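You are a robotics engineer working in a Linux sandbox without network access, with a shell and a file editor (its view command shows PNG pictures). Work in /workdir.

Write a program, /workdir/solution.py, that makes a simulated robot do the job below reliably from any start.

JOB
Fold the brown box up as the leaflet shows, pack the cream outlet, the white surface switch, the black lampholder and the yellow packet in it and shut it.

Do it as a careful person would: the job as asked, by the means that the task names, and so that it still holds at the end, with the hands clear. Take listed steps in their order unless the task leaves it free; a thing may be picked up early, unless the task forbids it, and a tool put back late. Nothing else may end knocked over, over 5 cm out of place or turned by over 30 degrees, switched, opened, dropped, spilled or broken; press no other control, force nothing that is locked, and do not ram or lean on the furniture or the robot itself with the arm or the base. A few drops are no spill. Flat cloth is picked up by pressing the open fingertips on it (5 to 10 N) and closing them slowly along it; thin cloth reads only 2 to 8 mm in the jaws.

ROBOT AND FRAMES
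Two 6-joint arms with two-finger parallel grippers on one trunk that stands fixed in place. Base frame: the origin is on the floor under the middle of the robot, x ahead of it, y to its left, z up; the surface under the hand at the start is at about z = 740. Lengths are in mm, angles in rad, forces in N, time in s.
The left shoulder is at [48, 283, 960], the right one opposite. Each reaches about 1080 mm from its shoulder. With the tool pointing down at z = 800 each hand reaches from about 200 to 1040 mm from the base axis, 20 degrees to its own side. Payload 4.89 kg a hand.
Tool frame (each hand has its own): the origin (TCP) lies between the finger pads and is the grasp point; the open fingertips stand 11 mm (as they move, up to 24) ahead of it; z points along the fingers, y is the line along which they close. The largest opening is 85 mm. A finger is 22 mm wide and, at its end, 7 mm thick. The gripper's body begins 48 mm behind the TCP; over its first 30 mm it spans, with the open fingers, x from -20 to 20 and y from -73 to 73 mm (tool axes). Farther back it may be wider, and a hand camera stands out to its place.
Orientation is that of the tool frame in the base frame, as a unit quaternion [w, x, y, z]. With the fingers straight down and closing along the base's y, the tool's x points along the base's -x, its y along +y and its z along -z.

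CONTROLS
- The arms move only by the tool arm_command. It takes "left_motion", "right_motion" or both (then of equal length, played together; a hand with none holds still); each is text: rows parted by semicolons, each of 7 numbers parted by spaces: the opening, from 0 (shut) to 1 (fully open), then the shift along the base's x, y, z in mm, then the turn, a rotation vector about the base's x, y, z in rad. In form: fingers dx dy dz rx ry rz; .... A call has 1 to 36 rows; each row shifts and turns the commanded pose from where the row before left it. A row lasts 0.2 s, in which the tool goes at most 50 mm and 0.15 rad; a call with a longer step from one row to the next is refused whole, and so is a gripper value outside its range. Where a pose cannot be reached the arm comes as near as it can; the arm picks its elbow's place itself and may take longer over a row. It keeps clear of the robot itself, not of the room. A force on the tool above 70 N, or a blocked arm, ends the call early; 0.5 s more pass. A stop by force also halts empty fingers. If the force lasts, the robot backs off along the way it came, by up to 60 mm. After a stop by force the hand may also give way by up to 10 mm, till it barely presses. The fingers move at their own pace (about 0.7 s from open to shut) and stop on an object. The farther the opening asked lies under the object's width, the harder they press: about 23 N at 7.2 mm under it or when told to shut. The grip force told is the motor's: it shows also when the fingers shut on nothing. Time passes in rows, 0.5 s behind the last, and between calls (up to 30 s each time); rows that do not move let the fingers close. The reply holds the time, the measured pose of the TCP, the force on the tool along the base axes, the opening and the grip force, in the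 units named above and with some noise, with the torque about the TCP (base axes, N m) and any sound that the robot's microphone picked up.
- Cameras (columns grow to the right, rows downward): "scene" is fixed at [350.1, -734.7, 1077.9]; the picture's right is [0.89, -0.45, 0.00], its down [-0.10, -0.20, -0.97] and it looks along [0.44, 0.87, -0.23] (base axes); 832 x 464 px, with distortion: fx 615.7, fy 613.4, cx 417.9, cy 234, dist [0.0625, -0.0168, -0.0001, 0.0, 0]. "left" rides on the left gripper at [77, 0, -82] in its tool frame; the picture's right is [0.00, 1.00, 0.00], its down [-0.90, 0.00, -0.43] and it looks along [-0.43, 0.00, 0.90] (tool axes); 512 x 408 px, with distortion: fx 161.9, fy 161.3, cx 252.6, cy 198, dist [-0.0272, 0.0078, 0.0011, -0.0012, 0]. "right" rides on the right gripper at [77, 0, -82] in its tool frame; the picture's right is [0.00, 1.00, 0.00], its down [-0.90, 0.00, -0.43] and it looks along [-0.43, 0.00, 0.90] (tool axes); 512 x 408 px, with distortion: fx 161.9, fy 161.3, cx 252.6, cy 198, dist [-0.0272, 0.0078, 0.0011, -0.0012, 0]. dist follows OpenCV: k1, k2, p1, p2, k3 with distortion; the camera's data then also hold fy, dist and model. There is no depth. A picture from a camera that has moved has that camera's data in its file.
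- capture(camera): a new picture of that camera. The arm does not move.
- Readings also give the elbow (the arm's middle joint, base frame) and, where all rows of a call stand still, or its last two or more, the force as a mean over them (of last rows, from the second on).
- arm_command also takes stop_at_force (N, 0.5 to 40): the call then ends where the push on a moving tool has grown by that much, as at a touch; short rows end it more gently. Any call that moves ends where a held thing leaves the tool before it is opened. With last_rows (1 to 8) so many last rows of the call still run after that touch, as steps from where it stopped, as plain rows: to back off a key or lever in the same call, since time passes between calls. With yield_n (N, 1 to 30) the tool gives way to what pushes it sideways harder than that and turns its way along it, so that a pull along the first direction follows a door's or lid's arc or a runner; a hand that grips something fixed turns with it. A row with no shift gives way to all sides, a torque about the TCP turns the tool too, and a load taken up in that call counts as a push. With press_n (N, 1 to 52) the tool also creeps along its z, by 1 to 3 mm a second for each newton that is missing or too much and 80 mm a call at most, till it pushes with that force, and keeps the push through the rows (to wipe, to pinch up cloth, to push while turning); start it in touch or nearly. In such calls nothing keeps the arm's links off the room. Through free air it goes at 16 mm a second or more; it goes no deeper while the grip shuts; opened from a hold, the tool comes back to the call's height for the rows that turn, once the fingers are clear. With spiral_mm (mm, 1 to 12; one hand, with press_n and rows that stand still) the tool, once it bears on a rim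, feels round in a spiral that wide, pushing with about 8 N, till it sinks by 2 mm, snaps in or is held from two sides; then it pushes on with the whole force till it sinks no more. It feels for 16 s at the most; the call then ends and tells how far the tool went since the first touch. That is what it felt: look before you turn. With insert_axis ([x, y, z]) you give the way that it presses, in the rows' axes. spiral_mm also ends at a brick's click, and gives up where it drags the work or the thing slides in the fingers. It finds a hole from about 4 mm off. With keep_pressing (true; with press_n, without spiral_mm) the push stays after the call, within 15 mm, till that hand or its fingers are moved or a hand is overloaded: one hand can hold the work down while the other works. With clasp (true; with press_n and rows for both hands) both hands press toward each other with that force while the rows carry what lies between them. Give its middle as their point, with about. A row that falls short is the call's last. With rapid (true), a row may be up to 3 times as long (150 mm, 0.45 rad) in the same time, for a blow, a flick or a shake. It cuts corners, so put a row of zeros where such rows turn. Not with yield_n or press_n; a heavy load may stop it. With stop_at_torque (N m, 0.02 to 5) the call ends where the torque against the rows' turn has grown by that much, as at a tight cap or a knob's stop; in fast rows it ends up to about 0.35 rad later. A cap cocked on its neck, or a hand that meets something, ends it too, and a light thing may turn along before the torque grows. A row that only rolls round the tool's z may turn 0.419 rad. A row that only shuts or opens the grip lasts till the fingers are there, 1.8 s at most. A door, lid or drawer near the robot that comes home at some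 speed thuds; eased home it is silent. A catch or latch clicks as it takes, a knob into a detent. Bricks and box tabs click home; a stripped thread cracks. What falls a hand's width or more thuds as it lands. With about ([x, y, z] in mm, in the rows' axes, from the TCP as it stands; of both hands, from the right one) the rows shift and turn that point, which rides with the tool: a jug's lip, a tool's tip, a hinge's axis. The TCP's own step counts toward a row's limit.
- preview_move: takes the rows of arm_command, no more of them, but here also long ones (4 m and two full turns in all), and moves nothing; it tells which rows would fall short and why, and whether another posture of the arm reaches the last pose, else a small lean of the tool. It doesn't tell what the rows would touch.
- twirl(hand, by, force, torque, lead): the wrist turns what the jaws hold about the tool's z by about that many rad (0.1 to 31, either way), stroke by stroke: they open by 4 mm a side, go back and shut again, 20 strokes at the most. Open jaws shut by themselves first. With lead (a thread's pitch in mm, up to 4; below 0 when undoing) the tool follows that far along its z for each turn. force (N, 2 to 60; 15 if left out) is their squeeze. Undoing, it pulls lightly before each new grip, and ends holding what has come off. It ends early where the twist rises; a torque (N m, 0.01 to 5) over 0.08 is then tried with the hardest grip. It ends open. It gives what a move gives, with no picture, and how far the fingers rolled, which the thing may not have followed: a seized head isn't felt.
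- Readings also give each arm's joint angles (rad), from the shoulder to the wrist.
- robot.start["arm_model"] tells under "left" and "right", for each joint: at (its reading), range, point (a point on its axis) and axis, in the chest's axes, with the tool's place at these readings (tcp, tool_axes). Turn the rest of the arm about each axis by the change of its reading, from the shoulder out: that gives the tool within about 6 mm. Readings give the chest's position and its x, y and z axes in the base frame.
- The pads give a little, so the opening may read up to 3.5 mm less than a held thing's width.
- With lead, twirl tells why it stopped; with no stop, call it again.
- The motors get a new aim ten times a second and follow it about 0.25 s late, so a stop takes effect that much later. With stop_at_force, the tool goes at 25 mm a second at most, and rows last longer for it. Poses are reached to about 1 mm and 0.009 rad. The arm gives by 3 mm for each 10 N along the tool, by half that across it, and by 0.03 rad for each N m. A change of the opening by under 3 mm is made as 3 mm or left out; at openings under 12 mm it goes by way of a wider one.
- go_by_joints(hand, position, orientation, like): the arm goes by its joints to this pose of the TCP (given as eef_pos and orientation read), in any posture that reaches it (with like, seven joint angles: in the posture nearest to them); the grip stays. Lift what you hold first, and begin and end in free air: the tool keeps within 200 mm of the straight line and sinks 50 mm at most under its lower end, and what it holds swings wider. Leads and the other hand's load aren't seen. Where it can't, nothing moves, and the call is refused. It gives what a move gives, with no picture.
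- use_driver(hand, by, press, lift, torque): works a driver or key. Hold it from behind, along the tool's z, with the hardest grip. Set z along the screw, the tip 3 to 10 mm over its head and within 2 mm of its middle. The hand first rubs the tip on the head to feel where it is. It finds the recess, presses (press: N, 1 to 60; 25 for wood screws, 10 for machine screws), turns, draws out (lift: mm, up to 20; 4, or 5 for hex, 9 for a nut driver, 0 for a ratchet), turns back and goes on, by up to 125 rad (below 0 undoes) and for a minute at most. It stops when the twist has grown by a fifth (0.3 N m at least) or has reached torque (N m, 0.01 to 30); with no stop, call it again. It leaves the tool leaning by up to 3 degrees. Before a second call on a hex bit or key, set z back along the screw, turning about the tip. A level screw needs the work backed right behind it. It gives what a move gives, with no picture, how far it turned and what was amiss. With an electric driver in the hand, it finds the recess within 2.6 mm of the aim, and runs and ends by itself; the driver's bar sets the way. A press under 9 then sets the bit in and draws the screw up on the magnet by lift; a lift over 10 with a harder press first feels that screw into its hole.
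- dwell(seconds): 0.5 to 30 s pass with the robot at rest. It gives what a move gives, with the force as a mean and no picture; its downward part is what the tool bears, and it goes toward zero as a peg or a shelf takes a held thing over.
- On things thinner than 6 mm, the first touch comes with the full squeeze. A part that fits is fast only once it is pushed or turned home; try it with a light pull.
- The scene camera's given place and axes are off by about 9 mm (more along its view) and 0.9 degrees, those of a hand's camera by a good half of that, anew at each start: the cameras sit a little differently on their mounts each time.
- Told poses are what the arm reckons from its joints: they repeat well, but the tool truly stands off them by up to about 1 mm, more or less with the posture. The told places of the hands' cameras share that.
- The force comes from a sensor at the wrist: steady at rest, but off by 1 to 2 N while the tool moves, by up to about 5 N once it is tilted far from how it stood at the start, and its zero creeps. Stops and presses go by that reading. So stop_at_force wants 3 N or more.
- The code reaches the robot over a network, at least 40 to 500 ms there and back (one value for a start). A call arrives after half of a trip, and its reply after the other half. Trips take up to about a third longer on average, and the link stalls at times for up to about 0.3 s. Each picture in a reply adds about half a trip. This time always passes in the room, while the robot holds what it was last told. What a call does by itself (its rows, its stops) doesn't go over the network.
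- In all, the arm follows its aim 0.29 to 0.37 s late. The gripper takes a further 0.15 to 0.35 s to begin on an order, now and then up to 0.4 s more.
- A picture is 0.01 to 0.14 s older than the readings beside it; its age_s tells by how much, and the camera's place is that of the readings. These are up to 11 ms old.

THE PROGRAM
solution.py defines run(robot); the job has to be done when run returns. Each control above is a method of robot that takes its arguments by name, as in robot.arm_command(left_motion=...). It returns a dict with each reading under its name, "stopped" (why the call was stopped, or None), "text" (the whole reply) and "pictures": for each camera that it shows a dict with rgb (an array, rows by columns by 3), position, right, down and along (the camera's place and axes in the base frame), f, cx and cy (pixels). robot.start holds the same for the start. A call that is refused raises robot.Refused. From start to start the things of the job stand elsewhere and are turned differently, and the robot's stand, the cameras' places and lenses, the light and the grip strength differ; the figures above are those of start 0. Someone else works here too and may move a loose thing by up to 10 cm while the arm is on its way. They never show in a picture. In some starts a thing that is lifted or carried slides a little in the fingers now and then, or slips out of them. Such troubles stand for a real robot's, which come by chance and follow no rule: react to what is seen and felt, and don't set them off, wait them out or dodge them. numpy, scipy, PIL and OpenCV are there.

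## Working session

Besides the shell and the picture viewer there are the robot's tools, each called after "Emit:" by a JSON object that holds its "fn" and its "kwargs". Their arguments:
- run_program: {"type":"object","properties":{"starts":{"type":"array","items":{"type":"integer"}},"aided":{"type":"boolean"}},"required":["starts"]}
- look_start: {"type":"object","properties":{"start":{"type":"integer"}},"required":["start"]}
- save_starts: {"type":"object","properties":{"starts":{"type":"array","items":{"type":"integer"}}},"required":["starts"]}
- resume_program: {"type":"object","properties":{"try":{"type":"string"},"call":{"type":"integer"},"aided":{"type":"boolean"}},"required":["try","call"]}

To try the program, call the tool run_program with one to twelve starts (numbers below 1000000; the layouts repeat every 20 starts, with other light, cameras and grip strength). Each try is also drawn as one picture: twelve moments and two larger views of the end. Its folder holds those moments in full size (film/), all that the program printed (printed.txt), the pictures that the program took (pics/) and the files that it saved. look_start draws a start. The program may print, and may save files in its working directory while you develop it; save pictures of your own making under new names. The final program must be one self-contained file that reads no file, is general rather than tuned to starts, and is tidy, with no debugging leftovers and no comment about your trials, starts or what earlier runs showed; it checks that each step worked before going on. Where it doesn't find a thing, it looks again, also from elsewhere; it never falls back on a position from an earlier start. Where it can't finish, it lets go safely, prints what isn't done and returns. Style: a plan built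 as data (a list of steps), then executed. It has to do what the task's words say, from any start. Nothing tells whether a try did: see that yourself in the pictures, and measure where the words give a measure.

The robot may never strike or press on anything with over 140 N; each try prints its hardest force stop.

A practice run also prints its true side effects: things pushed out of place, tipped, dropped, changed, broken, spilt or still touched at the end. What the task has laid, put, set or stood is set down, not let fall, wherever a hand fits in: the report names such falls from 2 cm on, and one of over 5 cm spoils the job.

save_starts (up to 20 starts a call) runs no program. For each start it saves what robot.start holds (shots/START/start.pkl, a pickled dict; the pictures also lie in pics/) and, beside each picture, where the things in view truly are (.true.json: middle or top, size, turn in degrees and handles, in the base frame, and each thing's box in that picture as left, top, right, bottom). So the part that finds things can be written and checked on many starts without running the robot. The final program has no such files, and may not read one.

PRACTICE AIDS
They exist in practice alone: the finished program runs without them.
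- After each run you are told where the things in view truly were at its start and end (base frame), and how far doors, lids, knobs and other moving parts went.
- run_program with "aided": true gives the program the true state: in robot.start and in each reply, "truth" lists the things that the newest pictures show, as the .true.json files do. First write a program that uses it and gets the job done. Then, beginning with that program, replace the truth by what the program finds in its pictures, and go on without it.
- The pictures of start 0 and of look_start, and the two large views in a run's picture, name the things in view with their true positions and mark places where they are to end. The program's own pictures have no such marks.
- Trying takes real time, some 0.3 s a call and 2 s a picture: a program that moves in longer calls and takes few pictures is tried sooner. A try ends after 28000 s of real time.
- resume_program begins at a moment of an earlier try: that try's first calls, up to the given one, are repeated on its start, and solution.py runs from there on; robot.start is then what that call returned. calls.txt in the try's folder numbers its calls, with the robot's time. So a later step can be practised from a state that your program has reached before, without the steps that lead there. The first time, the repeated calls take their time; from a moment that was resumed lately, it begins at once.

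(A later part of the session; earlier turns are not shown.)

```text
done: turn in the left ears
done: turn in the right ears
done: raise the front wall
roll in the inner wall: the inner wall jams in the jaws
done: roll in the inner wall
done: raise the back wall
done: lay the lid down
done: fold the flap
done: fold the left wing
done: fold the right wing
stand the lid up: stopped in row 15 (right hand): the force on the tool passed its limit at 70 N (the readings are from after the stop); the commanded pose is now the measured one
done: stand the lid up
done: pack the cream outlet
done: pack the white surface switch
done: pack the black lampholder
done: pack the yellow packet
done: shut the lid

start 517: the program ran to its end; ended at 1435 s after 623 calls; force stops 0; side effects: none; picture: runs/089_start517/film.png
truly, at the start (base frame, mm): brown box middle [594.0, 176.0, 741.0], turned -77.0 degrees; cream outlet middle [575.0, -59.0, 765.0], turned -51.0 degrees; brown box inside top [595.0, 176.0, 743.0], turned -77.0 degrees; white surface switch middle [634.0, -130.0, 763.0], turned -51.0 degrees; black lampholder middle [494.0, -126.0, 766.0], turned -51.0 degrees; yellow packet middle [553.0, -197.0, 761.0], turned -51.0 degrees; brown box left back ear middle [671.0, 313.0, 741.0], turned to 0.0 degrees (shut 90.0, open 0.0); brown box back wall middle [697.0, 200.0, 741.0], turned to -0.0 degrees (shut 90.0, open 0.0); brown box left side middle [568.0, 289.0, 741.0], turned to 0.0 degrees (shut 90.0, open 0.0); brown box left lid wing middle [775.0, 326.0, 741.0], turned to 0.0 degrees (shut 90.0, open 0.0); brown box lid middle [796.0, 222.0, 741.0], turned to -0.0 degrees (shut 90.0, open 0.0); brown box right back ear middle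 [722.0, 87.0, 741.0], turned to 0.0 degrees (shut 90.0, open 0.0); brown box front wall middle [490.0, 152.0, 741.0], turned to -0.0 degrees (shut 90.0, open 0.0); brown box left front ear middle [463.0, 265.0, 741.0], turned to -0.0 degrees (shut 90.0, open 0.0); brown box right side middle [619.0, 63.0, 741.0], turned to 0.0 degrees (shut 90.0, open 0.0); brown box right lid wing middle [822.0, 120.0, 741.0], turned to 0.0 degrees (shut 90.0, open 0.0)
truly, at the end (base frame, mm): brown box middle [499.0, 171.0, 741.0], turned -81.0 degrees; brown box left lid wing middle [487.0, 257.0, 771.0], turned to 90.2 degrees (shut 90.0, open 0.0); brown box right lid wing middle [515.0, 86.0, 771.0], turned to 92.1 degrees (shut 90.0, open 0.0); brown box left side middle [484.0, 262.0, 766.0], turned to 89.2 degrees (shut 90.0, open 0.0); brown box right side middle [514.0, 80.0, 766.0], turned to 89.2 degrees (shut 90.0, open 0.0); brown box wall top middle [422.0, 158.0, 791.0], turned to 88.9 degrees (shut 90.0, open 0.0); brown box lid middle [504.0, 172.0, 790.0], turned to 90.5 degrees (shut 90.0, open 0.0); brown box lid flap middle [429.0, 159.0, 770.0], turned to 89.6 degrees (shut 90.0, open 0.0); brown box front wall middle [418.0, 158.0, 766.0], turned to 89.4 degrees (shut 90.0, open 0.0); small black board middle [565.0, -126.0, 745.0], turned -51.0 degrees; brown box back wall middle [580.0, 184.0, 766.0], turned to 89.6 degrees (shut 90.0, open 0.0)
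truly, parts that move: brown box left back ear turns from 90 (shut) to 0 (open) degrees: 0 at the start, 0 to 156.7 on the way, 89.6 at the end; brown box back wall turns from 90 (shut) to 0 (open) degrees: -0 at the start, -0 to 90.5 on the way, 89.6 at the end; brown box left side turns from 90 (shut) to 0 (open) degrees: 0 at the start, 0 to 133.7 on the way, 89.2 at the end; brown box left lid wing turns from 90 (shut) to 0 (open) degrees: 0 at the start, 0 to 154.2 on the way, 90.2 at the end; brown box lid turns from 90 (shut) to 0 (open) degrees: -0 at the start, -0.1 to 90.5 on the way, 90.5 at the end; brown box right back ear turns from 90 (shut) to 0 (open) degrees: 0 at the start, 0 to 156.7 on the way, 89.6 at the end; brown box front wall turns from 90 (shut) to 0 (open) degrees: -0 at the start, -0 to 92.1 on the way, 89.4 at the end; brown box left front ear turns from 90 (shut) to 0 (open) degrees: -0 at the start, -0 to 155 on the way, 89.6 at the end
done: raise the right side
done: raise the left side
done: turn in the left ears
done: turn in the right ears
done: raise the front wall
done: roll in the inner wall
done: raise the back wall
done: lay the lid down
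done: fold the flap
done: fold the left wing
done: fold the right wing
done: stand the lid up
done: pack the cream outlet
done: pack the white surface switch
done: pack the black lampholder
done: pack the yellow packet
done: shut the lid
```

```bash
cd /workdir; cat src/c_items.py
```

```text
# ------------------------------------------------------------------------------ the things to pack

# rings: half length, half width, height and roundness of the foot and the top of what the masks show.
# width, length: its size where it is gripped. squeeze: how much less the jaws are told. grasp: the fingertips'
# height above its foot. slot: its place in the box. period: the turn after which it looks the same.
Item = namedtuple("Item", "name masks rings width length squeeze grasp slot period", defaults=(180,))


def pale(view):
    tint = ((view.red > 0.06) | (view.picture["rgb"][..., 0] > 230)) & (view.blue > -0.25)
    return [tint & (view.light - 4 * np.maximum(view.red - 0.19, 0) > level) for level in (-0.15, 0.05, 0.2)]


def yellow(view):
    hue = (view.blue + view.red < -0.1) & (view.light > -0.7)
    glare = (cv2.dilate(np.uint8(hue), np.ones((15, 15))) > 0) & (view.light > 0.3) & ~view.card
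    return [hue, hue | glare]


def brass(view):
    """The black lampholder hardly shows on the dark board, but the contact in its middle does."""
    warm = (view.red - view.blue > 0.45) & (view.light > -0.9)
    patches = label(warm | ~view.dark)[0]
    return [warm & (np.bincount(patches.ravel())[patches] < 250)]


ITEMS = [
    Item("cream outlet", pale, [(38, 28, 0, 0.4), (37, 27, 30, 0.4)], 56, 76, 8, 14, (-24, 32)),
    Item("white surface switch", pale, [(31, 21, 0, 0.4), (30, 20, 25, 0.4)], 42, 62, 8, 12, (-28, -40)),
    Item("black lampholder", brass, [(4, 4, 14, 1), (4, 4, 15, 1)], 35, 35, 8, 14, (46, 30), 1),
    Item("yellow packet", yellow, [(28, 20, 0, 0.05), (28, 20, 22, 0.05)], 40, 56, 3, 9, (40, -38)),
]
ROUND = np.column_stack([cos(np.arange(7.5, 360, 15)), sin(np.arange(7.5, 360, 15))])


def on_its_side(item):
    """An oblong thing as it is when it stands or leans on its long side. It is then gripped by its ends."""
    (a, b, _, roundness), (_, _, height, _) = item.rings
    return item._replace(rings=[(b + 5, a + 1, 0, roundness), (height / 2 - 1, a - 1, 2 * b, roundness)],
                         width=item.length, length=height, grasp=2 * b - 18)


def fit_item(view, item, outline, floor):
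    """Lays the thing's shape into an outline in the picture, from which its shaded sides may be
    missing. Returns the misfit in mm and the place."""
    shape = np.array([at_height(np.sign(ROUND) * abs(ROUND) ** roundness * (a, b), TABLE + floor + z)
                      for a, b, z, roundness in item.rings])
    extent = (outline @ ROUND.T).max(0) + 0.3
    middle = view.back_project(outline.mean(0), shape[-1, 0, 2])[0]
    scale = np.linalg.norm(view.eye - (*middle, shape[-1, 0, 2])) / view.picture["f"]

    def misfit(x):
        foot, top = (view.project(at_height(lay(shape[..., :2], x), shape[..., 2])) @ ROUND.T).max(1)
        return (np.clip(extent, top, np.maximum(foot, top)) - extent) * scale

    best = min((least_squares(misfit, [*middle, heading], max_nfev=12) for heading in range(5, item.period + 5, 60)),
               key=lambda result: result.cost)
    return np.sqrt(np.mean(best.fun ** 2)), best.x


def outlines(view, item):
    for mask in item.masks(view):
        mask = cv2.morphologyEx(np.uint8(mask), cv2.MORPH_OPEN, np.ones((3, 3)))
        for contour in cv2.findContours(mask, cv2.RETR_EXTERNAL, cv2.CHAIN_APPROX_NONE)[0]:
            yield cv2.convexHull(contour)[:, 0].astype(float)


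def spot_item(view, item, near, within):
    """The pose, in the base frame, to grasp the thing in, or None if the view does not show it."""
    best, grasp = 2.2, None
    for outline in outlines(view, item):
        flat = view.back_project(outline, TABLE + 30)
        size = cv2.contourArea(np.float32(flat)) / (4 * np.prod(item.rings[0][:2]))
        if not 0.19 < size < 2.2 or np.linalg.norm(flat.mean(0) - near) > within + 30:
            continue
        around = view.project(at_height(flat.mean(0) + ROUND * (item.width / 2 + 24), TABLE + BOARD_TOP))
        dark, card = (view.read(kind, around).mean() for kind in (view.dark, view.card))
        for floor in {BOARD_TOP if dark > share else CARD * card for share in (0.15, 0.35)}:
            misfit, (x, y, heading) = fit_item(view, item, outline, floor)
            if misfit < best and np.hypot(x - near[0], y - near[1]) < within:
                best, grasp = misfit, Pose(x, y, floor + item.grasp, wrap(heading, item.period))
    return grasp
```

```bash
cd /workdir && cat src/f_steps.py
```

```text
# -------------------------------------------------------------------------------------- the steps

FINGER = 11.0


def outward(hand):
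    """The roll at which a hand's jaws close along x and its camera points away from the other hand."""
    return -90 * SIDE[hand]


def steps_between(start, end, size):
    return np.linspace(start, end, int(abs(end - start) / size) + 2)


class Crease:
    """Poses of shut fingers across a hinge: out is from the hinge to the side of the fingers."""

    def __init__(self, job, step, name, length):
        self.arms, self.hand, self.pose, self.length = job.arms, step.hand, step.work[0], length
        self.out = PANELS[name].out
        self.foot = self.pose[:2] - self.out * ((self.pose[:2] - PANELS[name].hinge) @ self.out)
        self.edge, self.z = length, 0

    def __call__(self, out, z):
        x, y = self.foot + self.out * (out + FINGER)
        return self.pose._replace(x=x, y=y, z=z)

    def now(self):
        pose = self.arms.at(self.hand)
        return (pose[:2] - self.foot) @ self.out - FINGER, pose.z

    def catch(self, out, up, bite):
        """Sets the fingers down beside an edge that rests at out, up, and feels for it.
        Near the table they go slowly, for they chatter on it."""
        arms, hand = self.arms, self.hand
        beside, z = out + 4 + up / 5, max(up - 10, -5)
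        arms.go(hand, self(beside, z + 70))
        if arms.touch(hand, self(beside, z + 14), 8, 5):
            raise Failed("something lies beside the edge")
        arms.push(hand, self(beside, max(z, 3.5)), step=3)
        arms.push(hand, self(beside, z), step=1, still=2)
        self.z = self.now()[1]
        arms.push(hand, self(beside, self.z), self(out - bite, self.z), step=1 + up / 10, still=4)
        self.edge = self.now()[0]

    def rim(self, angle):
        return self.length * np.array([cos(angle), sin(angle)])

    def arc(self, start, end):
        return [self.rim(a) - self.rim(start) for a in steps_between(start, end, 5)]

    def along(self, way, bite):
        return [self(self.edge - bite + out, self.z + up) for out, up in way]

    def drag(self, way, bite, still=4):
        """Takes the edge along by friction, through points (out, up) from where it rests. The fingers
        aim bite mm into the card, and the arm's give makes the force. Returns whether it is still there."""
        poses = self.along(way, bite)
        self.arms.push(self.hand, poses[0], step=1.5, still=2)
        self.arms.push(self.hand, *poses[1:], step=5, still=still)
        return self.arms.force(self.hand)[:2] @ self.out > 3

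    def loosen(self, way, bite, rest):
        """Only the very fingertips get hold of a flat edge. This raises it a little and eases it
        back to the height rest, where it stays and can be held firmly."""
        outs, ups = np.transpose(way)
        for depth in (bite, 1.3 * bite, 1.5 * bite):
            held = self.drag(way, depth, still=10)
            back = [self.along([(np.interp(up, ups, outs), up)], share * depth)[0]
                    for up, share in zip(np.linspace(ups[-1], rest, 5), (1, 0.7, 0.45, 0.2, 0))]
            self.arms.push(self.hand, *back, *self.along([(0, rest), (0, 3)], -3), step=4)
            if held:
                self.z += 0.5
                self.arms.push(self.hand, *self.along([(0, 0)], -3), step=1)
                return
            self.catch(self.length, 0, bite)
        raise Failed("the edge does not come up")

    def bend(self, start, end, radius):
        """Follows a standing panel from one angle to another."""
        way = []
        for a in steps_between(start, end, 10):
            if a <= 90:
                out, z = self.length * cos(a), min(self.length * sin(a) - 10, radius * sin(a) + 1)
            else:
                out, z = radius * cos(a), radius * sin(a) + CARD / 2 * (1 - cos(a))
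            way.append(self(out + CARD / 2 * sin(a), max(z, 1)))
        self.arms.push(self.hand, *way, step=20)


def fold_over(job, step):
    """Bends one panel past its mark, holds it till the crease has set and lets it back gently."""
    (name, fold), = step.folds.items()
    length = np.max((PANELS[name].outline - PANELS[name].hinge) @ PANELS[name].out)
    crease, now = Crease(job, step, name, length), job.box.get(name, 0)
    job.pin(step)
    if now < 30:
        crease.catch(*crease.rim(now), 5)
        if now < 12:
            crease.loosen(crease.arc(0, 21), 7.5, 9)
        crease.drag(crease.arc(max(now, 6), 50), 5.5)
        now, peak = 50, fold.peak
    else:
        job.arms.go(step.hand, crease(length * cos(now) + 15, 65), crease(length * cos(now) + 15, 25), step=20)
        peak = min(fold.peak + (fold.angle - now) / 0.6, fold.peak + 12)
    crease.bend(now, peak, length * 0.73)
    job.arms.wait(12)
    crease.bend(peak, min(55, fold.angle - 20), length * 0.73)


def turn_in_ears(job, step):
    """Sweeps each ear of a side inward and pinches it against the side, then straightens the side."""
    arms, hand, s = job.arms, step.hand, SIDE[step.hand]
    job.pin(step, 25)
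    for end in (-1, 1):
        def jaws(x, y, z=9, width=50, lean=0):
            return Pose(end * x, s * y, z, 0, 0, s * lean, width)

        arms.go(hand, jaws(135, 137, 70, 22, 12))
        if arms.touch(hand, jaws(135, 137, 11, 22, 12), 8, 5):
            raise Failed("something lies beside the ear")
        arms.push(hand, jaws(135, 130, 11, 22, 12), jaws(135, 128, 11, 50, 12), still=2)
        arms.push(hand, *[jaws(x, y, 11, lean=12) for x, y in [(135, 122), (129, 100), (116, 85)]],
                  jaws(100, 84.5), jaws(56, 84.5), step=6, swing=3)
        arms.push(hand, jaws(56, 84.5, width=18), still=14)
        arms.push(hand, jaws(56, 84.5), still=4)
        arms.push(hand, jaws(75, 84.5, 90), step=6)
    clear = Pose(0, s * 125, 35, outward(hand))
    arms.go(hand, clear._replace(z=90), clear)
    arms.push(hand, clear._replace(y=s * 101), still=2)
    arms.push(hand, clear)


def straddle(hand, y, x, z, tilt, width):
    """Open jaws across a wall that runs along y, with the tip of the pad on the -x side at x, z."""
    return Pose(x + width / 2 * cos(tilt), y, z + width / 2 * sin(tilt), outward(hand), -tilt, 0, width)


def raise_front_wall(job, step):
    """Lifts the front wall by the edge of its inner wall, on a way that curls the inner wall over."""
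    wall, top = (job.box.get(name, 0) for name in step.folds)
    out, up = 49.3 * cos(wall) + 53.3 * cos(wall + top), 49.3 * sin(wall) + 53.3 * sin(wall + top)
    crease = Crease(job, step, "front wall", 102.6)
    job.pin(step)
    crease.catch(out, up, 4)
    if up < 6:
        crease.loosen([(0, 0), (-0.4, 8.5), (-1.8, 17)], 4, 4)
    curl = [(102, 8.5), (99, 23), (93, 35), (84, 42), (72, 47), (57, 54), (37, 63), (15, 68), (-7, 69), (-28, 65)]
    crease.drag([(0, 0)] + [(x - out, z - crease.z) for x, z in curl if x < out - 0.5 and z > crease.z], 5)
    job.arms.wait(10)
    job.arms.push(step.hand, crease(0, 80), crease(38, 95), crease(68, 100), step=15)


def roll_in_inner_wall(job, step):
    """One finger stands the front wall up while the other rolls the inner wall over the ears. The
    jaws then pinch both walls together, and a push from above clicks the tabs in."""
    arms, hand = job.arms, step.hand

    def jaws(x, z, tilt, width=42):
        return straddle(hand, 30, x, z, tilt, width)

    if job.inspect(FRONT_WALL):
        job.pin(step)
    else:
        raise_front_wall(job, FRONT_WALL)
    arms.go(hand, jaws(-190, 110, 10), jaws(-190, 58, 10))
    arms.push(hand, jaws(-170, 52, 20), jaws(-125, 48, 30), jaws(-100, 46, 30), step=5, swing=3)
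    roll = [(32, 30, 54), (25, 27, 54), (22, 24, 51), (17, 20, 46), (17, 16, 43), (17, 12, 39), (18, 6, 33)]
    pinch = [(20, 0, 26), (7, 0, 29), (7, 0, 24), (7, 0, 18), (7, 0, 12), (7, 0, 6)]
    for z, tilt, width in roll + pinch:
        arms.push(hand, jaws(-86 if tilt else -84, z, tilt, width), step=5, swing=3, still=2)
        if arms.reading[hand + "_grip_width"] > width + 9:
            raise Failed("the inner wall jams in the jaws")
    arms.push(hand, jaws(-90, 7, 0, 22), still=3)
    top = Pose(-78, 30, 52, outward(hand), width=0)
    arms.go(hand, jaws(-90, 115, 0, 22), top._replace(z=115), step=25)
    arms.press(hand, top, 30)


def along_lid(wall, lid, length):
    """Out from the back wall's hinge and up, of the point that lies length into the lid."""
    return np.array([cos([wall, wall + lid]), sin([wall, wall + lid])]) @ (49.2, length)


def raise_back_wall(job, step):
    """Lifts the lid a little by the edge of its flap, hooks a leaning finger under its wing and
    swings it up until the back wall stands."""
    arms, hand = job.arms, step.hand

    def hook(wall, lid, y):
        out, up = along_lid(wall, lid, 118)
        return Pose(88.5 + out, y, max(up - 20 + (min(y, 129) - 129) / 0.58, 8), outward(hand), 0, 30)

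    job.pin(step)
    wall, lid = (job.box.get(name, 0) for name in ("back wall", "lid"))
    edge = along_lid(wall, lid, 194.1)
    if edge[1] < 42:
        crease = Crease(job, step, "back wall", 243.3)
        crease.catch(*edge, 3.5)
        way = [along_lid(*shape, 194.1) - edge for shape in [(3, 4), (6, 10), (7, 16), (7, 22), (7, 29)]]
        crease.loosen([(0, 0)] + [point for point in way if point[1] > 0], 3.5, 52 - edge[1])
        arms.go(hand, crease(250, 110))
        wall, lid = 0, 15
    clear = hook(wall, lid, 152)
    arms.go(hand, clear._replace(z=clear.z + 90), clear._replace(z=clear.z + 10))
    arms.push(hand, clear, step=4)
    arms.touch(hand, hook(wall, lid, 129), 4, 4)
    way = [hook(a, np.interp(a, [wall, wall + 10], [lid, 24]), np.interp(a, [wall + 5, wall + 40], [129, 121]))
           for a in steps_between(wall, 86, 5)]
    arms.push(hand, *way, step=12)
    arms.wait(2)
    arms.push(hand, *[hook(a, 14, 121) for a in steps_between(86, 30, 5)], step=12)
    arms.go(hand, hook(30, 14, 160), Pose(40, 185, TRAVEL, outward(hand)))


def lay_lid_down(job, step):
    """Presses the lid back on to the table, where its flap and wings can be creased."""
    arms, hand = job.arms, step.hand
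    crease = Crease(job, step, "back wall", 100)
    job.pin(step)
    way = [crease(100 * cos(a) - 2 * FINGER, 100 * sin(a) + CARD) for a in steps_between(72, 2, 8)]
    arms.go(hand, way[0])
    arms.push(hand, *way, step=12)
    arms.push(hand, way[-1]._replace(z=CARD - 5), step=1)
    arms.wait(12)
    arms.push(hand, arms.at(hand, z=50), step=5)


def raise_lid(job, step):
    """Takes the lid by its left wing and stands it up until the back wall's crease has set."""
    arms, hand = job.arms, step.hand

    def on_wing(a, width, back=0):
        out, up = 130 + back * sin(20), 16 + back * cos(20)
        return Pose(81.5 + out * cos(a) - up * sin(a), 87.5 if width == 0 else 92,
                    CARD / 2 + out * sin(a) + up * cos(a), 0, 20 - a, 0, width)

    job.pin(step)
    now = job.box["back wall"] + 0.6 * job.box["lid"]
    arms.go(hand, on_wing(now, 44, 50))
    if arms.touch(hand, on_wing(now, 44), 8, 5):
        raise Failed("the fingers land on the wing")
    arms.push(hand, on_wing(now, 0), still=5)
    arms.push(hand, *[on_wing(a, 0) for a in steps_between(now, 90, 5)], step=20, swing=3.5)
    arms.wait(10)
    arms.push(hand, *[on_wing(a, 0) for a in steps_between(90, 56, 5)], step=20, swing=3.5)
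    arms.push(hand, on_wing(56, 44), still=5)
    arms.go(hand, on_wing(56, 44, 60), Pose(40, 130, 200))


def take(arms, hand, item, grasp):
    """Grips a thing by its sides or, if the fingers have no room there, by its ends.
    Returns the thing's size between the jaws."""
    crosswise = grasp.roll - np.copysign(90, grasp.roll + arms.place[2])
    for roll, size, play in ((grasp.roll, item.width, 16), (grasp.roll, item.width, 6), (crosswise, item.length, 9)):
        pose = grasp._replace(roll=roll, width=min(size + play, OPEN))
        arms.go(hand, arms.at(hand, z=HOVER), pose._replace(z=HOVER))
        arms.touch(hand, pose, 6, 5)
        if arms.at(hand).z < pose.z + 6:
            if abs(arms.grip(hand, size - item.squeeze) - size) < 6:
                return size
            arms.grip(hand, pose.width)
            raise Failed(f"the {item.name} is not in the jaws")
    raise Failed(f"the fingers have no room round the {item.name}")


def set_down(arms, hand, item, size):
    """Lowers a held thing until it stands, a little farther on if it meets a wall or its neighbour."""
    x = arms.at(hand).x
    for shift in (0, 8, -8):
        arms.push(hand, arms.at(hand, x=x + shift, z=arms.at(hand).z + abs(shift)), still=1)
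        arms.sync(hand)
        if not arms.touch(hand, arms.at(hand, z=item.grasp + 13), 5, 5):
            arms.touch(hand, arms.at(hand, z=item.grasp - 4), 3)
        if arms.at(hand).z < item.grasp + 18:
            break
    arms.grip(hand, size + 8)


def carry(job, hand, item, size, goal):
    """Takes a held thing over the box's side, clear of the lid, and sets it down. Returns False if it is lost."""
    arms, lost = job.arms, False
    above = goal._replace(z=item.grasp + 70, width=size - item.squeeze)
    try:
        lost = (arms.push(hand, arms.at(hand, z=above.z), step=15, carrying=True)
                or arms.push(hand, above._replace(x=20, y=-110), above, step=25, still=1, carrying=True)
                or job.follow_box() and arms.push(hand, above, step=25, still=1, carrying=True))
    finally:
        if lost:
            print(f"the {item.name} has slipped out of the jaws")
        else:
            set_down(arms, hand, item, size)
    return not lost


def lay_flat(job, hand, item):
    """Looks for a thing that has tumbled on its way to the box, takes it back and tips it over there."""
    arms, home, standing = job.arms, job.homes.get(item.name), on_its_side(item)

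    def beside_home(out, z=HOVER):
        return arms.from_base(shifted(Pose(out, 0, z), (home.x, home.y, wrap(home.roll + 90, 180))))

    grasp = None
    if home and item.length > item.width:
        grasp = job.reach_for(hand, standing, np.linspace(arms.place[:2], home[:2], 5), 100)
    if not grasp:
        raise Failed(f"the {item.name} is not to be seen")
    off_wall = np.copysign(5, grasp.y - PANELS["right side"].hinge[1])
    size = take(arms, hand, standing, grasp._replace(y=grasp.y + off_wall))
    goal = beside_home(15) if size == standing.width else beside_home(15)._replace(roll=arms.from_base(home).roll)
    carry(job, hand, standing, size, goal)
    top = BOARD_TOP + item.width
    arms.go(hand, arms.at(hand, z=HOVER), beside_home(66))
    if not arms.touch(hand, beside_home(66, top - 10), 5, 5):
        arms.push(hand, beside_home(40, top - 10), beside_home(5, top + 6), step=2, stop_at_force=12)


def pack(job, step):
    """Takes a thing from where it lies and sets it down in its slot. Held by its ends it does not
    go in there, so it is first put where it can be taken by its sides."""
    arms, hand, item = job.arms, step.hand, step.item
    arms.go(OTHER[hand], step.hold[0])
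    arms.go(hand, Pose(0, -190, TRAVEL, width=OPEN))
    round_board = job.board[:2] + [(30, 0), (30, 110), (-70, 60), (-70, -60), (30, -110)]
    for _ in range(4):
        grasp = job.reach_for(hand, item, [*round_board, arms.place[:2]], 260)
        if not grasp:
            lay_flat(job, hand, item)
            continue
        job.homes.setdefault(item.name, shifted(grasp, arms.place))
        size, goal = take(arms, hand, item, grasp), Pose(*item.slot, 0)
        if size > item.width and item is ITEMS[-1]:
            goal = arms.from_base(Pose(*job.board[:2], 0))
        elif size > item.width:
            goal = goal._replace(x=4, roll=np.copysign(90, arms.at(hand).roll))
        if carry(job, hand, item, size, goal) and size == item.width:
            return


def behind_lid(hand, angle, lid, width, inset, tilt):
    """Open jaws whose far pad lies on the outside of the lid, inset from the flap's crease.
    angle is the lid's slope, of which at least lid is in the lid's own crease."""
    wall, out = min(90, angle - lid), 152.9 - inset
    x = 81.5 + 49.2 * cos(wall) + out * cos(angle) + CARD / 2 * sin(angle)
    z = CARD / 2 + 49.2 * sin(wall) + out * sin(angle) - CARD / 2 * cos(angle)
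    return straddle(hand, 35, x - width * cos(tilt), z - width * sin(tilt), tilt, width)


def shut(job, step):
    """Pushes the lid over, squeezes its flap in behind the front wall and presses the lid home.
    The other hand first holds the front wall down and then backs the box up from behind."""
    arms, hand, other = job.arms, step.hand, OTHER[step.hand]
    lid = job.box["lid"]
    slope = job.box["back wall"] + lid

    def on_lid(angle, width=76, tilt=-15):
        return behind_lid(hand, angle, lid, width, np.interp(angle, [90, 128], [12, 35]), tilt)

    def press_on(poses, force):
        if arms.push(hand, *poses, step=3, swing=3, stop_at_force=force):
            raise Failed("the lid catches on the box")

    pin, backstop, behind = step.hold
    over = rim_points(job.box)[:, 2].max() - TABLE + 30
    arms.go(hand, arms.at(hand, z=over))
    job.pin(step, 20)
    clear = behind_lid(hand, slope - 10, lid, 76, 0, -15)
    arms.go(hand, clear._replace(z=over), clear, step=20)
    try:
        arms.push(hand, *map(on_lid, steps_between(slope - 5, 125, 5)), step=10)
        press_on(map(on_lid, (128, 131, 134, 137)), 8)
        for width in (68, 60, 53):
            arms.push(hand, on_lid(137, width), still=2)
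        arms.go(other, pin._replace(x=pin.x - 15, z=pin.z + 15), pin._replace(x=-110, y=-170, z=110, width=40),
                behind, behind._replace(y=-100, z=70), backstop._replace(x=behind.x))
        arms.push(other, backstop, step=5)
        tuck = [(141, 52, -9), (145, 49, -2), (149, 46, 6), (153, 43, 14), (156, 42, 18)]
        home = [(-67, 62, 25), (-68, 58, 20), (-76, 57, 10)]
        press_on([on_lid(*shape) for shape in tuck] + [straddle(hand, 35, *point, 42) for point in home], 12)
        arms.push(hand, *[straddle(hand, 35, -76, z, 0, 42) for z in (54, 50)], step=3, swing=3, stop_at_force=10)
        arms.wait(10)
    finally:
        if arms.at(other).x > 0:
            arms.go(other, backstop._replace(x=behind.x), step=3)
            arms.go(other, behind._replace(y=-100, z=70), behind)
        arms.push(hand, arms.at(hand, z=arms.at(hand).z + 25), step=3)
        arms.go(hand, arms.at(hand, z=250), step=15)


# --------------------------------------------------------------------------------------- the plan

# work and hold: the outermost poses of the working hand and of the other; hold[0] pins the box.
# look: the place from which the result is inspected. folds: the hinge angles that are then measured.
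# sets: those that follow from them. near: where the working hand comes nearest to the pinning arm.
Step = namedtuple("Step", "name action hand work hold look folds sets near item", defaults=({}, {}, (), None))
Fold = namedtuple("Fold", "angle least most peak", defaults=(-20, 180, None))


def pin_at(hand, x, y, width=60, roll=None):
    return [Pose(x, y, CARD, outward(hand) if roll is None else roll, width=width)]


def side_step(hand):
    s = SIDE[hand]
    return Step(f"raise the {hand} side", fold_over, hand, [Pose(0, s * 160, 0, outward(hand))],
                pin_at(OTHER[hand], 0, -s * 55), (60, 120), {f"{hand} side": Fold(81, 70, 100, 136)})


def ears_step(hand):
    s = SIDE[hand]
    return Step(f"turn in the {hand} ears", turn_in_ears, hand,
                [Pose(x, s * 135, 11, 0, 0, s * 12, 40) for x in (-135, 135)],
                pin_at(OTHER[hand], 0, -s * 55), (60, 120),
                {f"{hand} front ear": Fold(88, 60), f"{hand} back ear": Fold(88, 60), f"{hand} side": Fold(80, 74)},
                near=[Pose(x, s * 80, 9) for x in (-70, 70)])


def wing_step(hand):
    s = SIDE[hand]
    return Step(f"fold the {hand} wing", fold_over, hand, [Pose(205, s * 148, 0, outward(hand))],
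                pin_at(OTHER[hand], 195, -s * 55, 50), (220, 120), {f"{hand} wing": Fold(93, 86, 110, 159)})


FRONT_WALL = Step("raise the front wall", raise_front_wall, "left", [Pose(-199, 18, 0)],
                  pin_at("right", 45, -30, 30, 135), (55, 120), {"front wall": Fold(44, 32), "wall top": Fold(45, 32)},
                  near=[Pose(-59, 18, 65)])

SHUT = Step("shut the lid", shut, "left",
            [behind_lid("left", 40, 13, 76, 0, -15), straddle("left", 35, -67, 62, 25, 42)],
            [Pose(-80, -45, 52, 0, -30, 0, 50), Pose(93.9, 5, 30, 0, 0, -25, 40), Pose(120, -170, 110, 0, 0, -25, 40)],
            (20, 200), {"back wall": Fold(89, 85), "lid": Fold(91, 86)}, {"flap": 88})


def pack_step(item):
    """A box with things in it is not slid again, so packing needs the room for all that follows."""
    slots = [Pose(*each.slot, 15, width=each.width) for each in ITEMS]
    return Step(f"pack the {item.name}", pack, "right", slots + SHUT.hold, [Pose(0, 230, TRAVEL)] + SHUT.work,
                SHUT.look, item=item)


PLAN = [
    side_step("right"),
    side_step("left"),
    ears_step("left"),
    ears_step("right"),
    FRONT_WALL,
    Step("roll in the inner wall", roll_in_inner_wall, "left",
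         [straddle("left", 30, -190, 58, 10, 42), straddle("left", 30, -125, 48, 30, 42)], FRONT_WALL.hold, (55, 120),
         {"front wall": Fold(90, 84)}, {"wall top": 90, "inner wall": 90, "left side": 89, "right side": 89},
         FRONT_WALL.near),
    Step("raise the back wall", raise_back_wall, "left", [Pose(341, 30, 0), Pose(252, 152, 8, -90, 0, 30)],
         pin_at("right", -40, -15, 40, 0), (40, 150), {"back wall": Fold(32, 22), "lid": Fold(26)}),
    Step("lay the lid down", lay_lid_down, "left", [Pose(102, 55, 98), Pose(170, 55, CARD)],
         pin_at("right", -40, -15, 40, 0), (40, 150), {"back wall": Fold(8, -5, 20), "lid": Fold(10)}),
    Step("fold the flap", fold_over, "left", [Pose(345, 35, 0)], pin_at("right", 165, -45), (240, 120),
         {"flap": Fold(68, 58, 88, 118)}, near=[Pose(282, 35, 28)]),
    wing_step("left"),
    wing_step("right"),
    Step("stand the lid up", raise_lid, "left", [Pose(230, 92, 60, 0, 20, 0, 44), Pose(65, 88, 131, 0, -70)],
         pin_at("right", 0, -45, 50), (40, 120), {"back wall": Fold(42, 30), "lid": Fold(0)}),
    *map(pack_step, ITEMS),
    SHUT,
]
```

```bash
cd /workdir && ls runs/089_start504/pics | grep png | sort -n | tail -75 | tr '\n' ' '; echo; sed -n '560,600p' runs/089_start504/calls.txt | cut -c1-150
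```

```text
576_right.png 577_right.png 581_right.png 584_right.png 590_left.png 591_right.png 599_left.png 600_right.png 601_right.png 605_right.png 607_right.png 610_right.png 616_left.png 617_right.png 624_left.png 625_right.png 627_left.png 628_right.png 629_right.png 634_right.png 636_right.png 638_right.png 640_right.png 642_right.png 645_right.png 648_right.png 654_left.png 655_right.png 662_left.png 663_right.png 665_left.png 666_right.png 667_right.png 672_right.png 674_right.png 676_right.png 678_right.png 680_right.png 682_right.png 685_right.png 692_left.png 693_right.png 700_left.png 701_right.png 703_left.png 704_right.png 705_right.png 710_right.png 712_right.png 714_right.png 716_right.png 718_right.png 720_right.png 723_right.png 729_left.png 730_right.png 737_left.png 738_right.png 740_left.png 742_right.png 743_right.png 748_right.png 750_right.png 752_right.png 754_right.png 756_right.png 758_right.png 761_right.png 767_left.png 768_right.png 775_left.png 776_right.png 778_left.png 779_right.png 780_right.png 
560 1355.6 s arm_command
561 1358.9 s arm_command
562 1361.3 s arm_command
563 1363.7 s arm_command
564 1365.2 s arm_command
565 1367.5 s arm_command
566 1367.8 s capture
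567 1368.3 s capture
568 1371.2 s arm_command
569 1371.5 s capture
570 1372.1 s capture
571 1373.3 s capture
572 1375.0 s arm_command
573 1377.4 s arm_command
574 1378.8 s arm_command
575 1380.6 s arm_command
576 1380.9 s capture
577 1382.8 s arm_command
578 1383.1 s capture
579 1385.1 s arm_command
580 1385.4 s capture
581 1387.3 s arm_command
582 1387.6 s capture
583 1389.6 s arm_command
584 1389.9 s capture
585 1393.0 s arm_command
586 1393.3 s capture
587 1395.1 s arm_command
588 1396.7 s arm_command
589 1397.0 s capture
590 1398.8 s arm_command
591 1402.3 s arm_command
592 1404.7 s arm_command
593 1406.7 s arm_command
594 1410.2 s arm_command
595 1410.6 s capture
596 1411.1 s capture
597 1413.3 s arm_command
598 1416.7 s arm_command
599 1419.2 s arm_command
600 1421.6 s arm_command
```

```bash
cd /workdir && cat src/g_job.py
```

```text
# -------------------------------------------------------------------------------- carrying it out

ATTEMPTS = 5


def one_by_one(move, first):
    """Moves one hand, then the other, and the first again in case the other arm was in its way."""
    with suppress(Failed):
        move(first)
    move(OTHER[first])
    move(first)


class Job:
    """Carries out the plan and keeps track of the box."""

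    def __init__(self, robot):
        self.robot, self.arms = robot, Arms(robot)
        self.mounts = {hand: np.zeros(7) for hand in HANDS}
        self.box = self.board = self.room = None
        self.loaded, self.homes = False, {}

    def view(self, hand):
        return View(hand, self.robot.capture(camera=hand)["pictures"][hand], self.mounts[hand])

    def keep(self, box):
        self.box, self.arms.place = box, place_of(box)

    def survey(self):
        """Finds the blank, calibrates the hand cameras on it and maps what stands round it."""
        arms = self.arms
        arms.travel(**{hand: arms.at(hand, z=HIGH) for hand in HANDS})
        for y in (30, 130, -70):
            views = []
            for x in (720, 470):
                arms.travel(**{hand: Pose(x, y + 200 * s, HIGH, width=OPEN) for hand, s in SIDE.items()})
                views += map(self.view, HANDS)
            place = place_of(search_box(views[::2], {}, grid([600], [200], [0, 90, 180, 270]), 240, 45))
            middle, close = lay((40, 0), place), []
            for hand, s in SIDE.items():
                away = middle - ARM_BASE[hand]
                x, y = ARM_BASE[hand] + away * min(1, 850 / np.linalg.norm(away))
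                arms.go(OTHER[hand], Pose(470, middle[1] - s * 350, HIGH, width=OPEN))
                for roll, z in ((0, 240), (-90, 160), (90, 160), (0, 100)):
                    arms.go(hand, Pose(x + 20 * cos(roll), y + 20 * sin(roll), z, roll, width=OPEN))
                    close.append(self.view(hand))
                arms.go(hand, Pose(470, middle[1] + s * 350, HIGH, width=OPEN))
            if self.calibrate(views + close, place):
                self.board = find_board(views[1::2])[1]
                self.room = Room(views + close, self.box, self.board)
                return
        raise Failed("the blank is not to be seen")

    def calibrate(self, views, place):
        """Fits the blank and the cameras' mounts to the views. Returns whether that worked.
        At a glance the blank looks the same end for end, so both ways round are tried."""
        for start in (place, (*lay((138, 0), place), wrap(place[2] + 180))):
            box, _, count = fit_box(views, dict(zip(PLACE, start)), {"x": 20, "y": 20, "heading": 5},
                                    (14, 9, 4, 2, 2), calibrate=True)
            if count > 1700:
                self.keep(box)
                return True
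            for mount in self.mounts.values():
                mount[:] = 0
        return False

    def locate(self, views, box, hinges=()):
        """Measures the place of a box that is thought to be as given, and searches for it if it is
        not there. The named hinges may have any angle and are measured too. None if nothing fits."""
        spread = {name: 15 if name in hinges else 4 for name in box} | {"x": 8, "y": 8, "heading": 3}
        for lost in (False, True):
            found = box = search_box(views, box, [place_of(box)], 120, 40) if lost else box
            if hinges:
                found = best_angles(views, box, hinges)
                rough = fit_box(views, found, spread, (9, 4))[0]
                found = best_angles(views, box | {name: rough[name] for name in PLACE}, hinges)
            found, error, count = fit_box(views, found, spread)
            if count > 40 and conflict(views, found) < 0.02 and max(error[name] for name in PLACE) < 2:
                return box | {name: found[name] for name in box if name in (*PLACE, *hinges, "back wall", "lid")}
        return None

    def look(self, box, hinges=(), views=()):
        """Measures the box from where the hands are, or else from higher up."""
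        arms = self.arms
        for rise in (0, 70, 70):
            if rise:
                views = ()
                arms.travel(**{hand: arms.at(hand, z=arms.at(hand).z + rise) for hand in HANDS})
            found = self.locate([*views, *map(self.view, HANDS)], box, hinges)
            if found:
                return found
        raise Failed("the box is not to be seen")

    def follow_box(self):
        """Looks whether the box is still in its place. Returns True if it has been moved."""
        box = self.look(self.box)
        moved = effort(place_of(box), self.arms.place) > 8
        if moved:
            self.keep(box)
        return moved

    def slide(self, goal):
        """Slides the box under two fingertips. They can only turn it while it moves, so they stir."""
        arms, start = self.arms, self.arms.place
        arms.go("left", Pose(0, 0, TRAVEL, width=OPEN), Pose(0, 0, 65, width=OPEN))
        arms.touch("left", Pose(0, 0, 12, width=OPEN), 8, 5)
        shift, swing = lay(goal[:2] - start[:2], (0, 0, -start[2])), goal[2] - start[2]
        rounds = np.ceil(max(abs(swing) - np.linalg.norm(shift) / 10, 0) / 5)
        way = []
        for t in np.linspace(0, 1, 2 + 10 * int(rounds)):
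            radius = 9 * min(1, 3 * rounds * t, 3 * rounds * (1 - t))
            x, y = 1.08 * t * shift + lay((radius, 0), (0, 0, 360 * rounds * t))
            way.append(Pose(x, y, CARD - 4, 1.08 * t * swing, width=OPEN))
        arms.push("left", way[0], step=3, still=1)
        arms.push("left", *way[1:], step=10, swing=1.2, still=1)
        arms.go("left", arms.at("left", z=TRAVEL))
        self.keep(self.box | dict(zip(PLACE, goal)))
        arms.go("left", Pose(40, 0, 170, width=OPEN))
        self.keep(self.look(self.box))

    def make_room(self, steps):
        """Slides the box to where the next steps have room, unless the first one has room as it is."""
        arms, room = self.arms, self.room
        if self.loaded or room.step_margin(steps[0], self.box, arms.place) > -1:
            return
        goal, served = room.station(steps, self.box)
        arms.go("right", arms.from_base(Pose(min(goal[0], self.box["x"]), min(goal[1], self.box["y"]) - 280, 230)))
        for _ in range(10):
            self.slide(room.next_place(self.box, goal))
            shapes = shapes_before(served, self.box)
            margin = min(room.step_margin(step, box, arms.place) for step, box in zip(served, shapes))
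            if margin > 3 or effort(arms.place, goal) < 6:
                return
        if room.step_margin(steps[0], self.box, arms.place) < -10:
            raise Failed("the box does not slide to where there is room")

    def withdraw(self, hand, lookout):
        """Lifts a hand and takes it, on its own side, to where it sees the box."""
        arms, s = self.arms, SIDE[hand]
        arms.let_go(hand)
        up = arms.at(hand, z=max(arms.at(hand).z, TRAVEL))
        arms.go(hand, up, up._replace(y=s * max(s * up.y, s * lookout.y)), lookout)

    def pin(self, step, force=35):
        """Pins the box with one hand, brings the working hand above its work and measures the box.
        The working arm reaches out last, for it would meet the other's wrist while that is up."""
        arms, hand, other, pin = self.arms, step.hand, OTHER[step.hand], step.hold[0]
        ready = step.work[0]._replace(z=max(TRAVEL, arms.at(hand).z))
        aside = ready._replace(y=SIDE[hand] * max(130, abs(ready.y)))
        arms.travel(**{hand: aside._replace(x=pin.x), other: pin._replace(y=SIDE[other] * 120, z=TRAVEL)})
        arms.go(other, pin._replace(z=TRAVEL), pin._replace(z=pin.z + 62))
        arms.press(other, pin, force, keep_pressing=True)
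        arms.go(hand, aside, ready)
        before, on_lid = arms.place, pin.x > 131
        tipped = {"bottom": self.box.get("back wall", 0), "back wall": 0, "lid": 0} if on_lid else {}
        box = self.locate([self.view(hand) for hand in HANDS], self.box | tipped)
        if not box:
            raise Failed("the box is not to be seen")
        self.keep(self.box | {name: box[name] for name in PLACE} if on_lid else box)
        if effort(before, arms.place) > 15:
            raise Failed("the box has been moved")

    def reach_for(self, hand, item, places, within):
        """Looks for a thing round each of the places and brings the open hand over it, till it is seen
        to lie where the hand came for. Returns the pose to grasp it in, or None if it is not found."""
        arms = self.arms
        for x, y in places:
            arms.go(hand, arms.at(hand, z=150), arms.from_base(Pose(x, y, 150, width=OPEN)))
            seen = spot_item(self.view(hand), item, (x, y), within)
            for _ in range(4):
                if seen is None or seen.x < self.room.edge:
                    break
                aimed = seen
                arms.go(hand, *[arms.from_base(aimed._replace(z=z, width=OPEN)) for z in (arms.at(hand).z, HOVER)])
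                seen = spot_item(self.view(hand), item, aimed[:2], 130)
                if seen and np.hypot(seen.x - aimed.x, seen.y - aimed.y) < 10:
                    return arms.from_base(seen._replace(roll=aimed.roll + wrap(seen.roll - aimed.roll, item.period)))
        return None

    def is_packed(self, hand, item):
        arms = self.arms
        arms.go(hand, arms.at(hand, z=max(HOVER, arms.at(hand).z)), Pose(*item.slot, HOVER, width=OPEN))
        self.follow_box()
        return spot_item(self.view(hand), item, arms.place[:2], 90) is not None

    def inspect(self, step):
        """Looks at the box and tells whether the step has had its effect."""
        if step.item:
            return self.is_packed(step.hand, step.item)
        one_by_one(lambda hand: self.withdraw(hand, lookouts(hand, *step.look)[0]), step.hand)
        views = [self.view(hand) for hand in HANDS]
        self.arms.travel(**{hand: lookouts(hand, *step.look)[1] for hand in HANDS})
        seen = self.look(folded(self.box, step), step.folds, views)
        done = all(fold.least <= seen[name] <= fold.most for name, fold in step.folds.items())
        self.keep(seen | step.sets if done else self.box | {name: seen[name] for name in (*PLACE, *step.folds)})
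        return done

    def perform(self, steps):
        """Does the first of the steps, again if need be, until it is seen to be done."""
        step = steps[0]
        for _ in range(ATTEMPTS):
            self.make_room(steps)
            self.loaded |= step.item is not None
            try:
                step.action(self, step)
            except Failed as trouble:
                print(f"{step.name}: {trouble}")
            if self.inspect(step):
                return
        raise Failed(f"{ATTEMPTS} attempts to {step.name} have failed")

    def lift_clear(self, hand):
        self.arms.let_go(hand)
        self.arms.go(hand, self.arms.at(hand, z=250))


def run(robot):
    job, steps = Job(robot), list(PLAN)
    try:
        job.survey()
        while steps:
            job.perform(steps)
            print("done:", steps.pop(0).name)
    except (Failed, robot.Refused) as trouble:
        print(f"stopped: {trouble}\nnot done: " + ", ".join(step.name for step in steps))
    try:
        one_by_one(job.lift_clear, "left")
    except (Failed, robot.Refused) as trouble:
        print(f"the hands are not clear: {trouble}")
```

```bash
cd /workdir && sed -n 1,110p src/b_vision.py; python - <<'E'
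import cv2,numpy as np
d='runs/089_start504/pics/'
ns=[605,607,610,617,625,628,629,634,642,645,648,667]
t=[]
for n in ns:
    a=cv2.imread(d+f'{n}_right.png')[0:330,90:420]; cv2.putText(a,str(n),(4,18),0,.6,(0,0,255),2); t.append(a)
cv2.imwrite('my/a.png',np.vstack([np.hstack(t[i:i+4]) for i in range(0,12,4)]))
E
```

```text
# ----------------------------------------------------------------------------------------- seeing

class View:
    """A hand camera's picture. Colours are taken relative to the green table top, which cancels
    the light and the camera's cast. mount is that camera's correction: shift, turn and zoom."""

    def __init__(self, hand, picture, mount):
        self.hand, self.picture, self.mount = hand, picture, mount
        self.eye = np.array(picture["position"], float)
        self.axes = np.array([picture["right"], picture["down"], picture["along"]], float).T
        self.size = picture["rgb"].shape[:2]
        rgb = cv2.GaussianBlur(picture["rgb"].astype(np.float32), (0, 0), 0.7) + 4
        rgb /= self.table_colour(rgb)
        self.light = np.log(rgb[..., 1])
        self.red = np.log(rgb[..., 0]) - self.light
        self.blue = np.log(rgb[..., 2]) - self.light
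        self.warm = rgb @ np.float32([0.7, 0.4, -1.1])
        self.table = (self.red < 0.05) & (abs(self.blue + 0.02) < 0.09) & (self.light > -1.0)
        self.card = (self.red > 0.19) & (self.red < 0.5) & (self.blue < -0.09) & (self.blue > -1.15 * self.red)
        self.bare = self.table | (self.blue > 0.05) & (self.light > -0.7)
        self.dark = (self.light < 0) & ~self.table & ~self.card
        self.cover = np.where(self.card, 1.0, -1.0 * (self.table | (self.light > -0.3)))

    @staticmethod
    def table_colour(rgb):
        log = np.log(rgb[::2, ::2].reshape(-1, 3))
        log = log[(log[:, 1] > np.log(55)) & (log.max(1) < np.log(250)) & (abs(log[:, 2] - log[:, 0]) < 0.4)]
        green = log[:, 1] - 0.75 * log[:, 0] - 0.25 * log[:, 2]
        return np.exp(np.median(log[green > np.percentile(green, 97) - 0.05], 0))

    def camera(self, mount):
        mount = self.mount if mount is None else mount
        focus = np.array([self.picture["f"], self.picture["fy"]]) * (1 + mount[6] / 100)
        return self.eye + self.axes @ mount[:3], self.axes @ turn(mount[3:6]), focus

    def project(self, points, mount=None):
        eye, axes, focus = self.camera(mount)
        local = (points - eye) @ axes
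        x, y = (np.clip(local[..., i] / np.maximum(local[..., 2], 5), -8, 8) for i in (0, 1))
        k1, k2, p1, p2, k3 = self.picture["dist"]
        r2 = np.minimum(x * x + y * y, 4.5)
        k = 1 + r2 * (k1 + r2 * (k2 + r2 * k3))
        bent = np.stack([x * k + 2 * p1 * x * y + p2 * (r2 + 2 * x * x),
                         y * k + 2 * p2 * x * y + p1 * (r2 + 2 * y * y)], -1)
        return bent * focus + (self.picture["cx"], self.picture["cy"])

    def back_project(self, pixels, z):
        eye, axes, focus = self.camera(None)
        matrix = np.array([[focus[0], 0, self.picture["cx"]], [0, focus[1], self.picture["cy"]], [0, 0, 1]])
        rays = cv2.undistortPoints(np.array(pixels, float).reshape(-1, 1, 2), matrix,
                                   np.array(self.picture["dist"], float))[:, 0]
        rays = at_height(rays, 1) @ axes.T
        return eye[:2] + rays[:, :2] * (z - eye[2]) / np.minimum(rays[:, 2:], -0.05)

    @staticmethod
    def read(image, pixels, order=0):
        return map_coordinates(image.astype(np.float32), [pixels[..., 1], pixels[..., 0]], order=order)

    def silhouette(self, box):
        mask = np.zeros(self.size, np.uint8)
        frames = panel_frames(box)
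        for name, panel in PANELS.items():
            corners = panel.outline
            ends = np.roll(corners, -1, 0)
            outline = np.linspace(corners, ends, 8, endpoint=False, axis=1).reshape(-1, 2)
            for z in (0, CARD / 2, CARD):
                pixels = self.project(on_panel(frames[name], outline, z))
                cv2.fillPoly(mask, [np.round(pixels * 8).astype(np.int32)], 1, shift=3)
        return mask

    def find_edges(self, box, reach):
        """Where the box's outline shows against table or floor, within reach pixels of where it is due."""
        frames, mask = panel_frames(box), self.silhouette(box)
        steps = np.arange(-reach - 4, reach + 4.1, 0.5)
        found = []
        for name, (points, normals) in EDGES.items():
            low, high, ahead, along = (self.project(on_panel(frames[name], xy, z)) for xy, z in [
                (points, 0), (points, CARD), (points + normals, 0), (points + normals[:, ::-1] * (1, -1), 0)])
            across = (along - low)[:, ::-1] * (1, -1)
            scale = np.linalg.norm(across, axis=1) + 1e-9
            across /= scale[:, None]
            facing = np.sum((ahead - low) * across, 1)
            across *= np.sign(facing)[:, None]
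            upper = np.sum((high - low) * across, 1) > 0
            due = np.where(upper[:, None], high, low)
            line = due[:, None] + across[:, None] * steps[:, None]
            good = (abs(facing) > 0.12 * scale) & (scale > 0.2)
            good &= (self.read(mask, due + 2.5 * across) + self.read(mask, due + 5 * across)) == 0
            good &= np.all((line[:, [0, -1]] > 1) & (line[:, [0, -1]] < np.array(self.size[::-1]) - 2), (1, 2))
            warm, card, bare = self.read(self.warm, line, 1), self.read(self.card, line), self.read(self.bare, line)
            for i in np.flatnonzero(good):
                fall = (warm[i, 5:-11] - warm[i, 11:-5]) * card[i, 3:-13] * bare[i, 15:-1]
                k = 8 + np.argmax(fall / (1 + 0.03 * abs(steps[8:-8])))
                if fall[k - 8] > 0.07:
                    slope = np.maximum(warm[i, k - 5:k + 4] - warm[i, k - 3:k + 6], 0) ** 2
                    edge = due[i] + across[i] * (slope @ steps[k - 4:k + 5] / slope.sum())
                    found.append((name, [*points[i], CARD * upper[i], *edge, *across[i]]))
        return {name: np.array([row for n, row in found if n == name]) for name in {n for n, _ in found}}


def fit_box(views, box, spread, reaches=(9, 4, 2), calibrate=False):
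    """Fits the entries of box named in spread (each with its expected error) to the outlines in the
    views, and with calibrate the cameras' mounts too. Returns the box, each entry's remaining error
    and the number of outline points that agree."""
    names = list(spread)
    mounts = {view.hand: view.mount for view in views} if calibrate else {}
    start = np.concatenate([[box.get(name, 0) for name in names], [0], *mounts.values()])
    prior = np.concatenate([list(spread.values()), [0.3], *[[8, 8, 12, 1, 1, 1, 0.5]] * len(mounts)])
```

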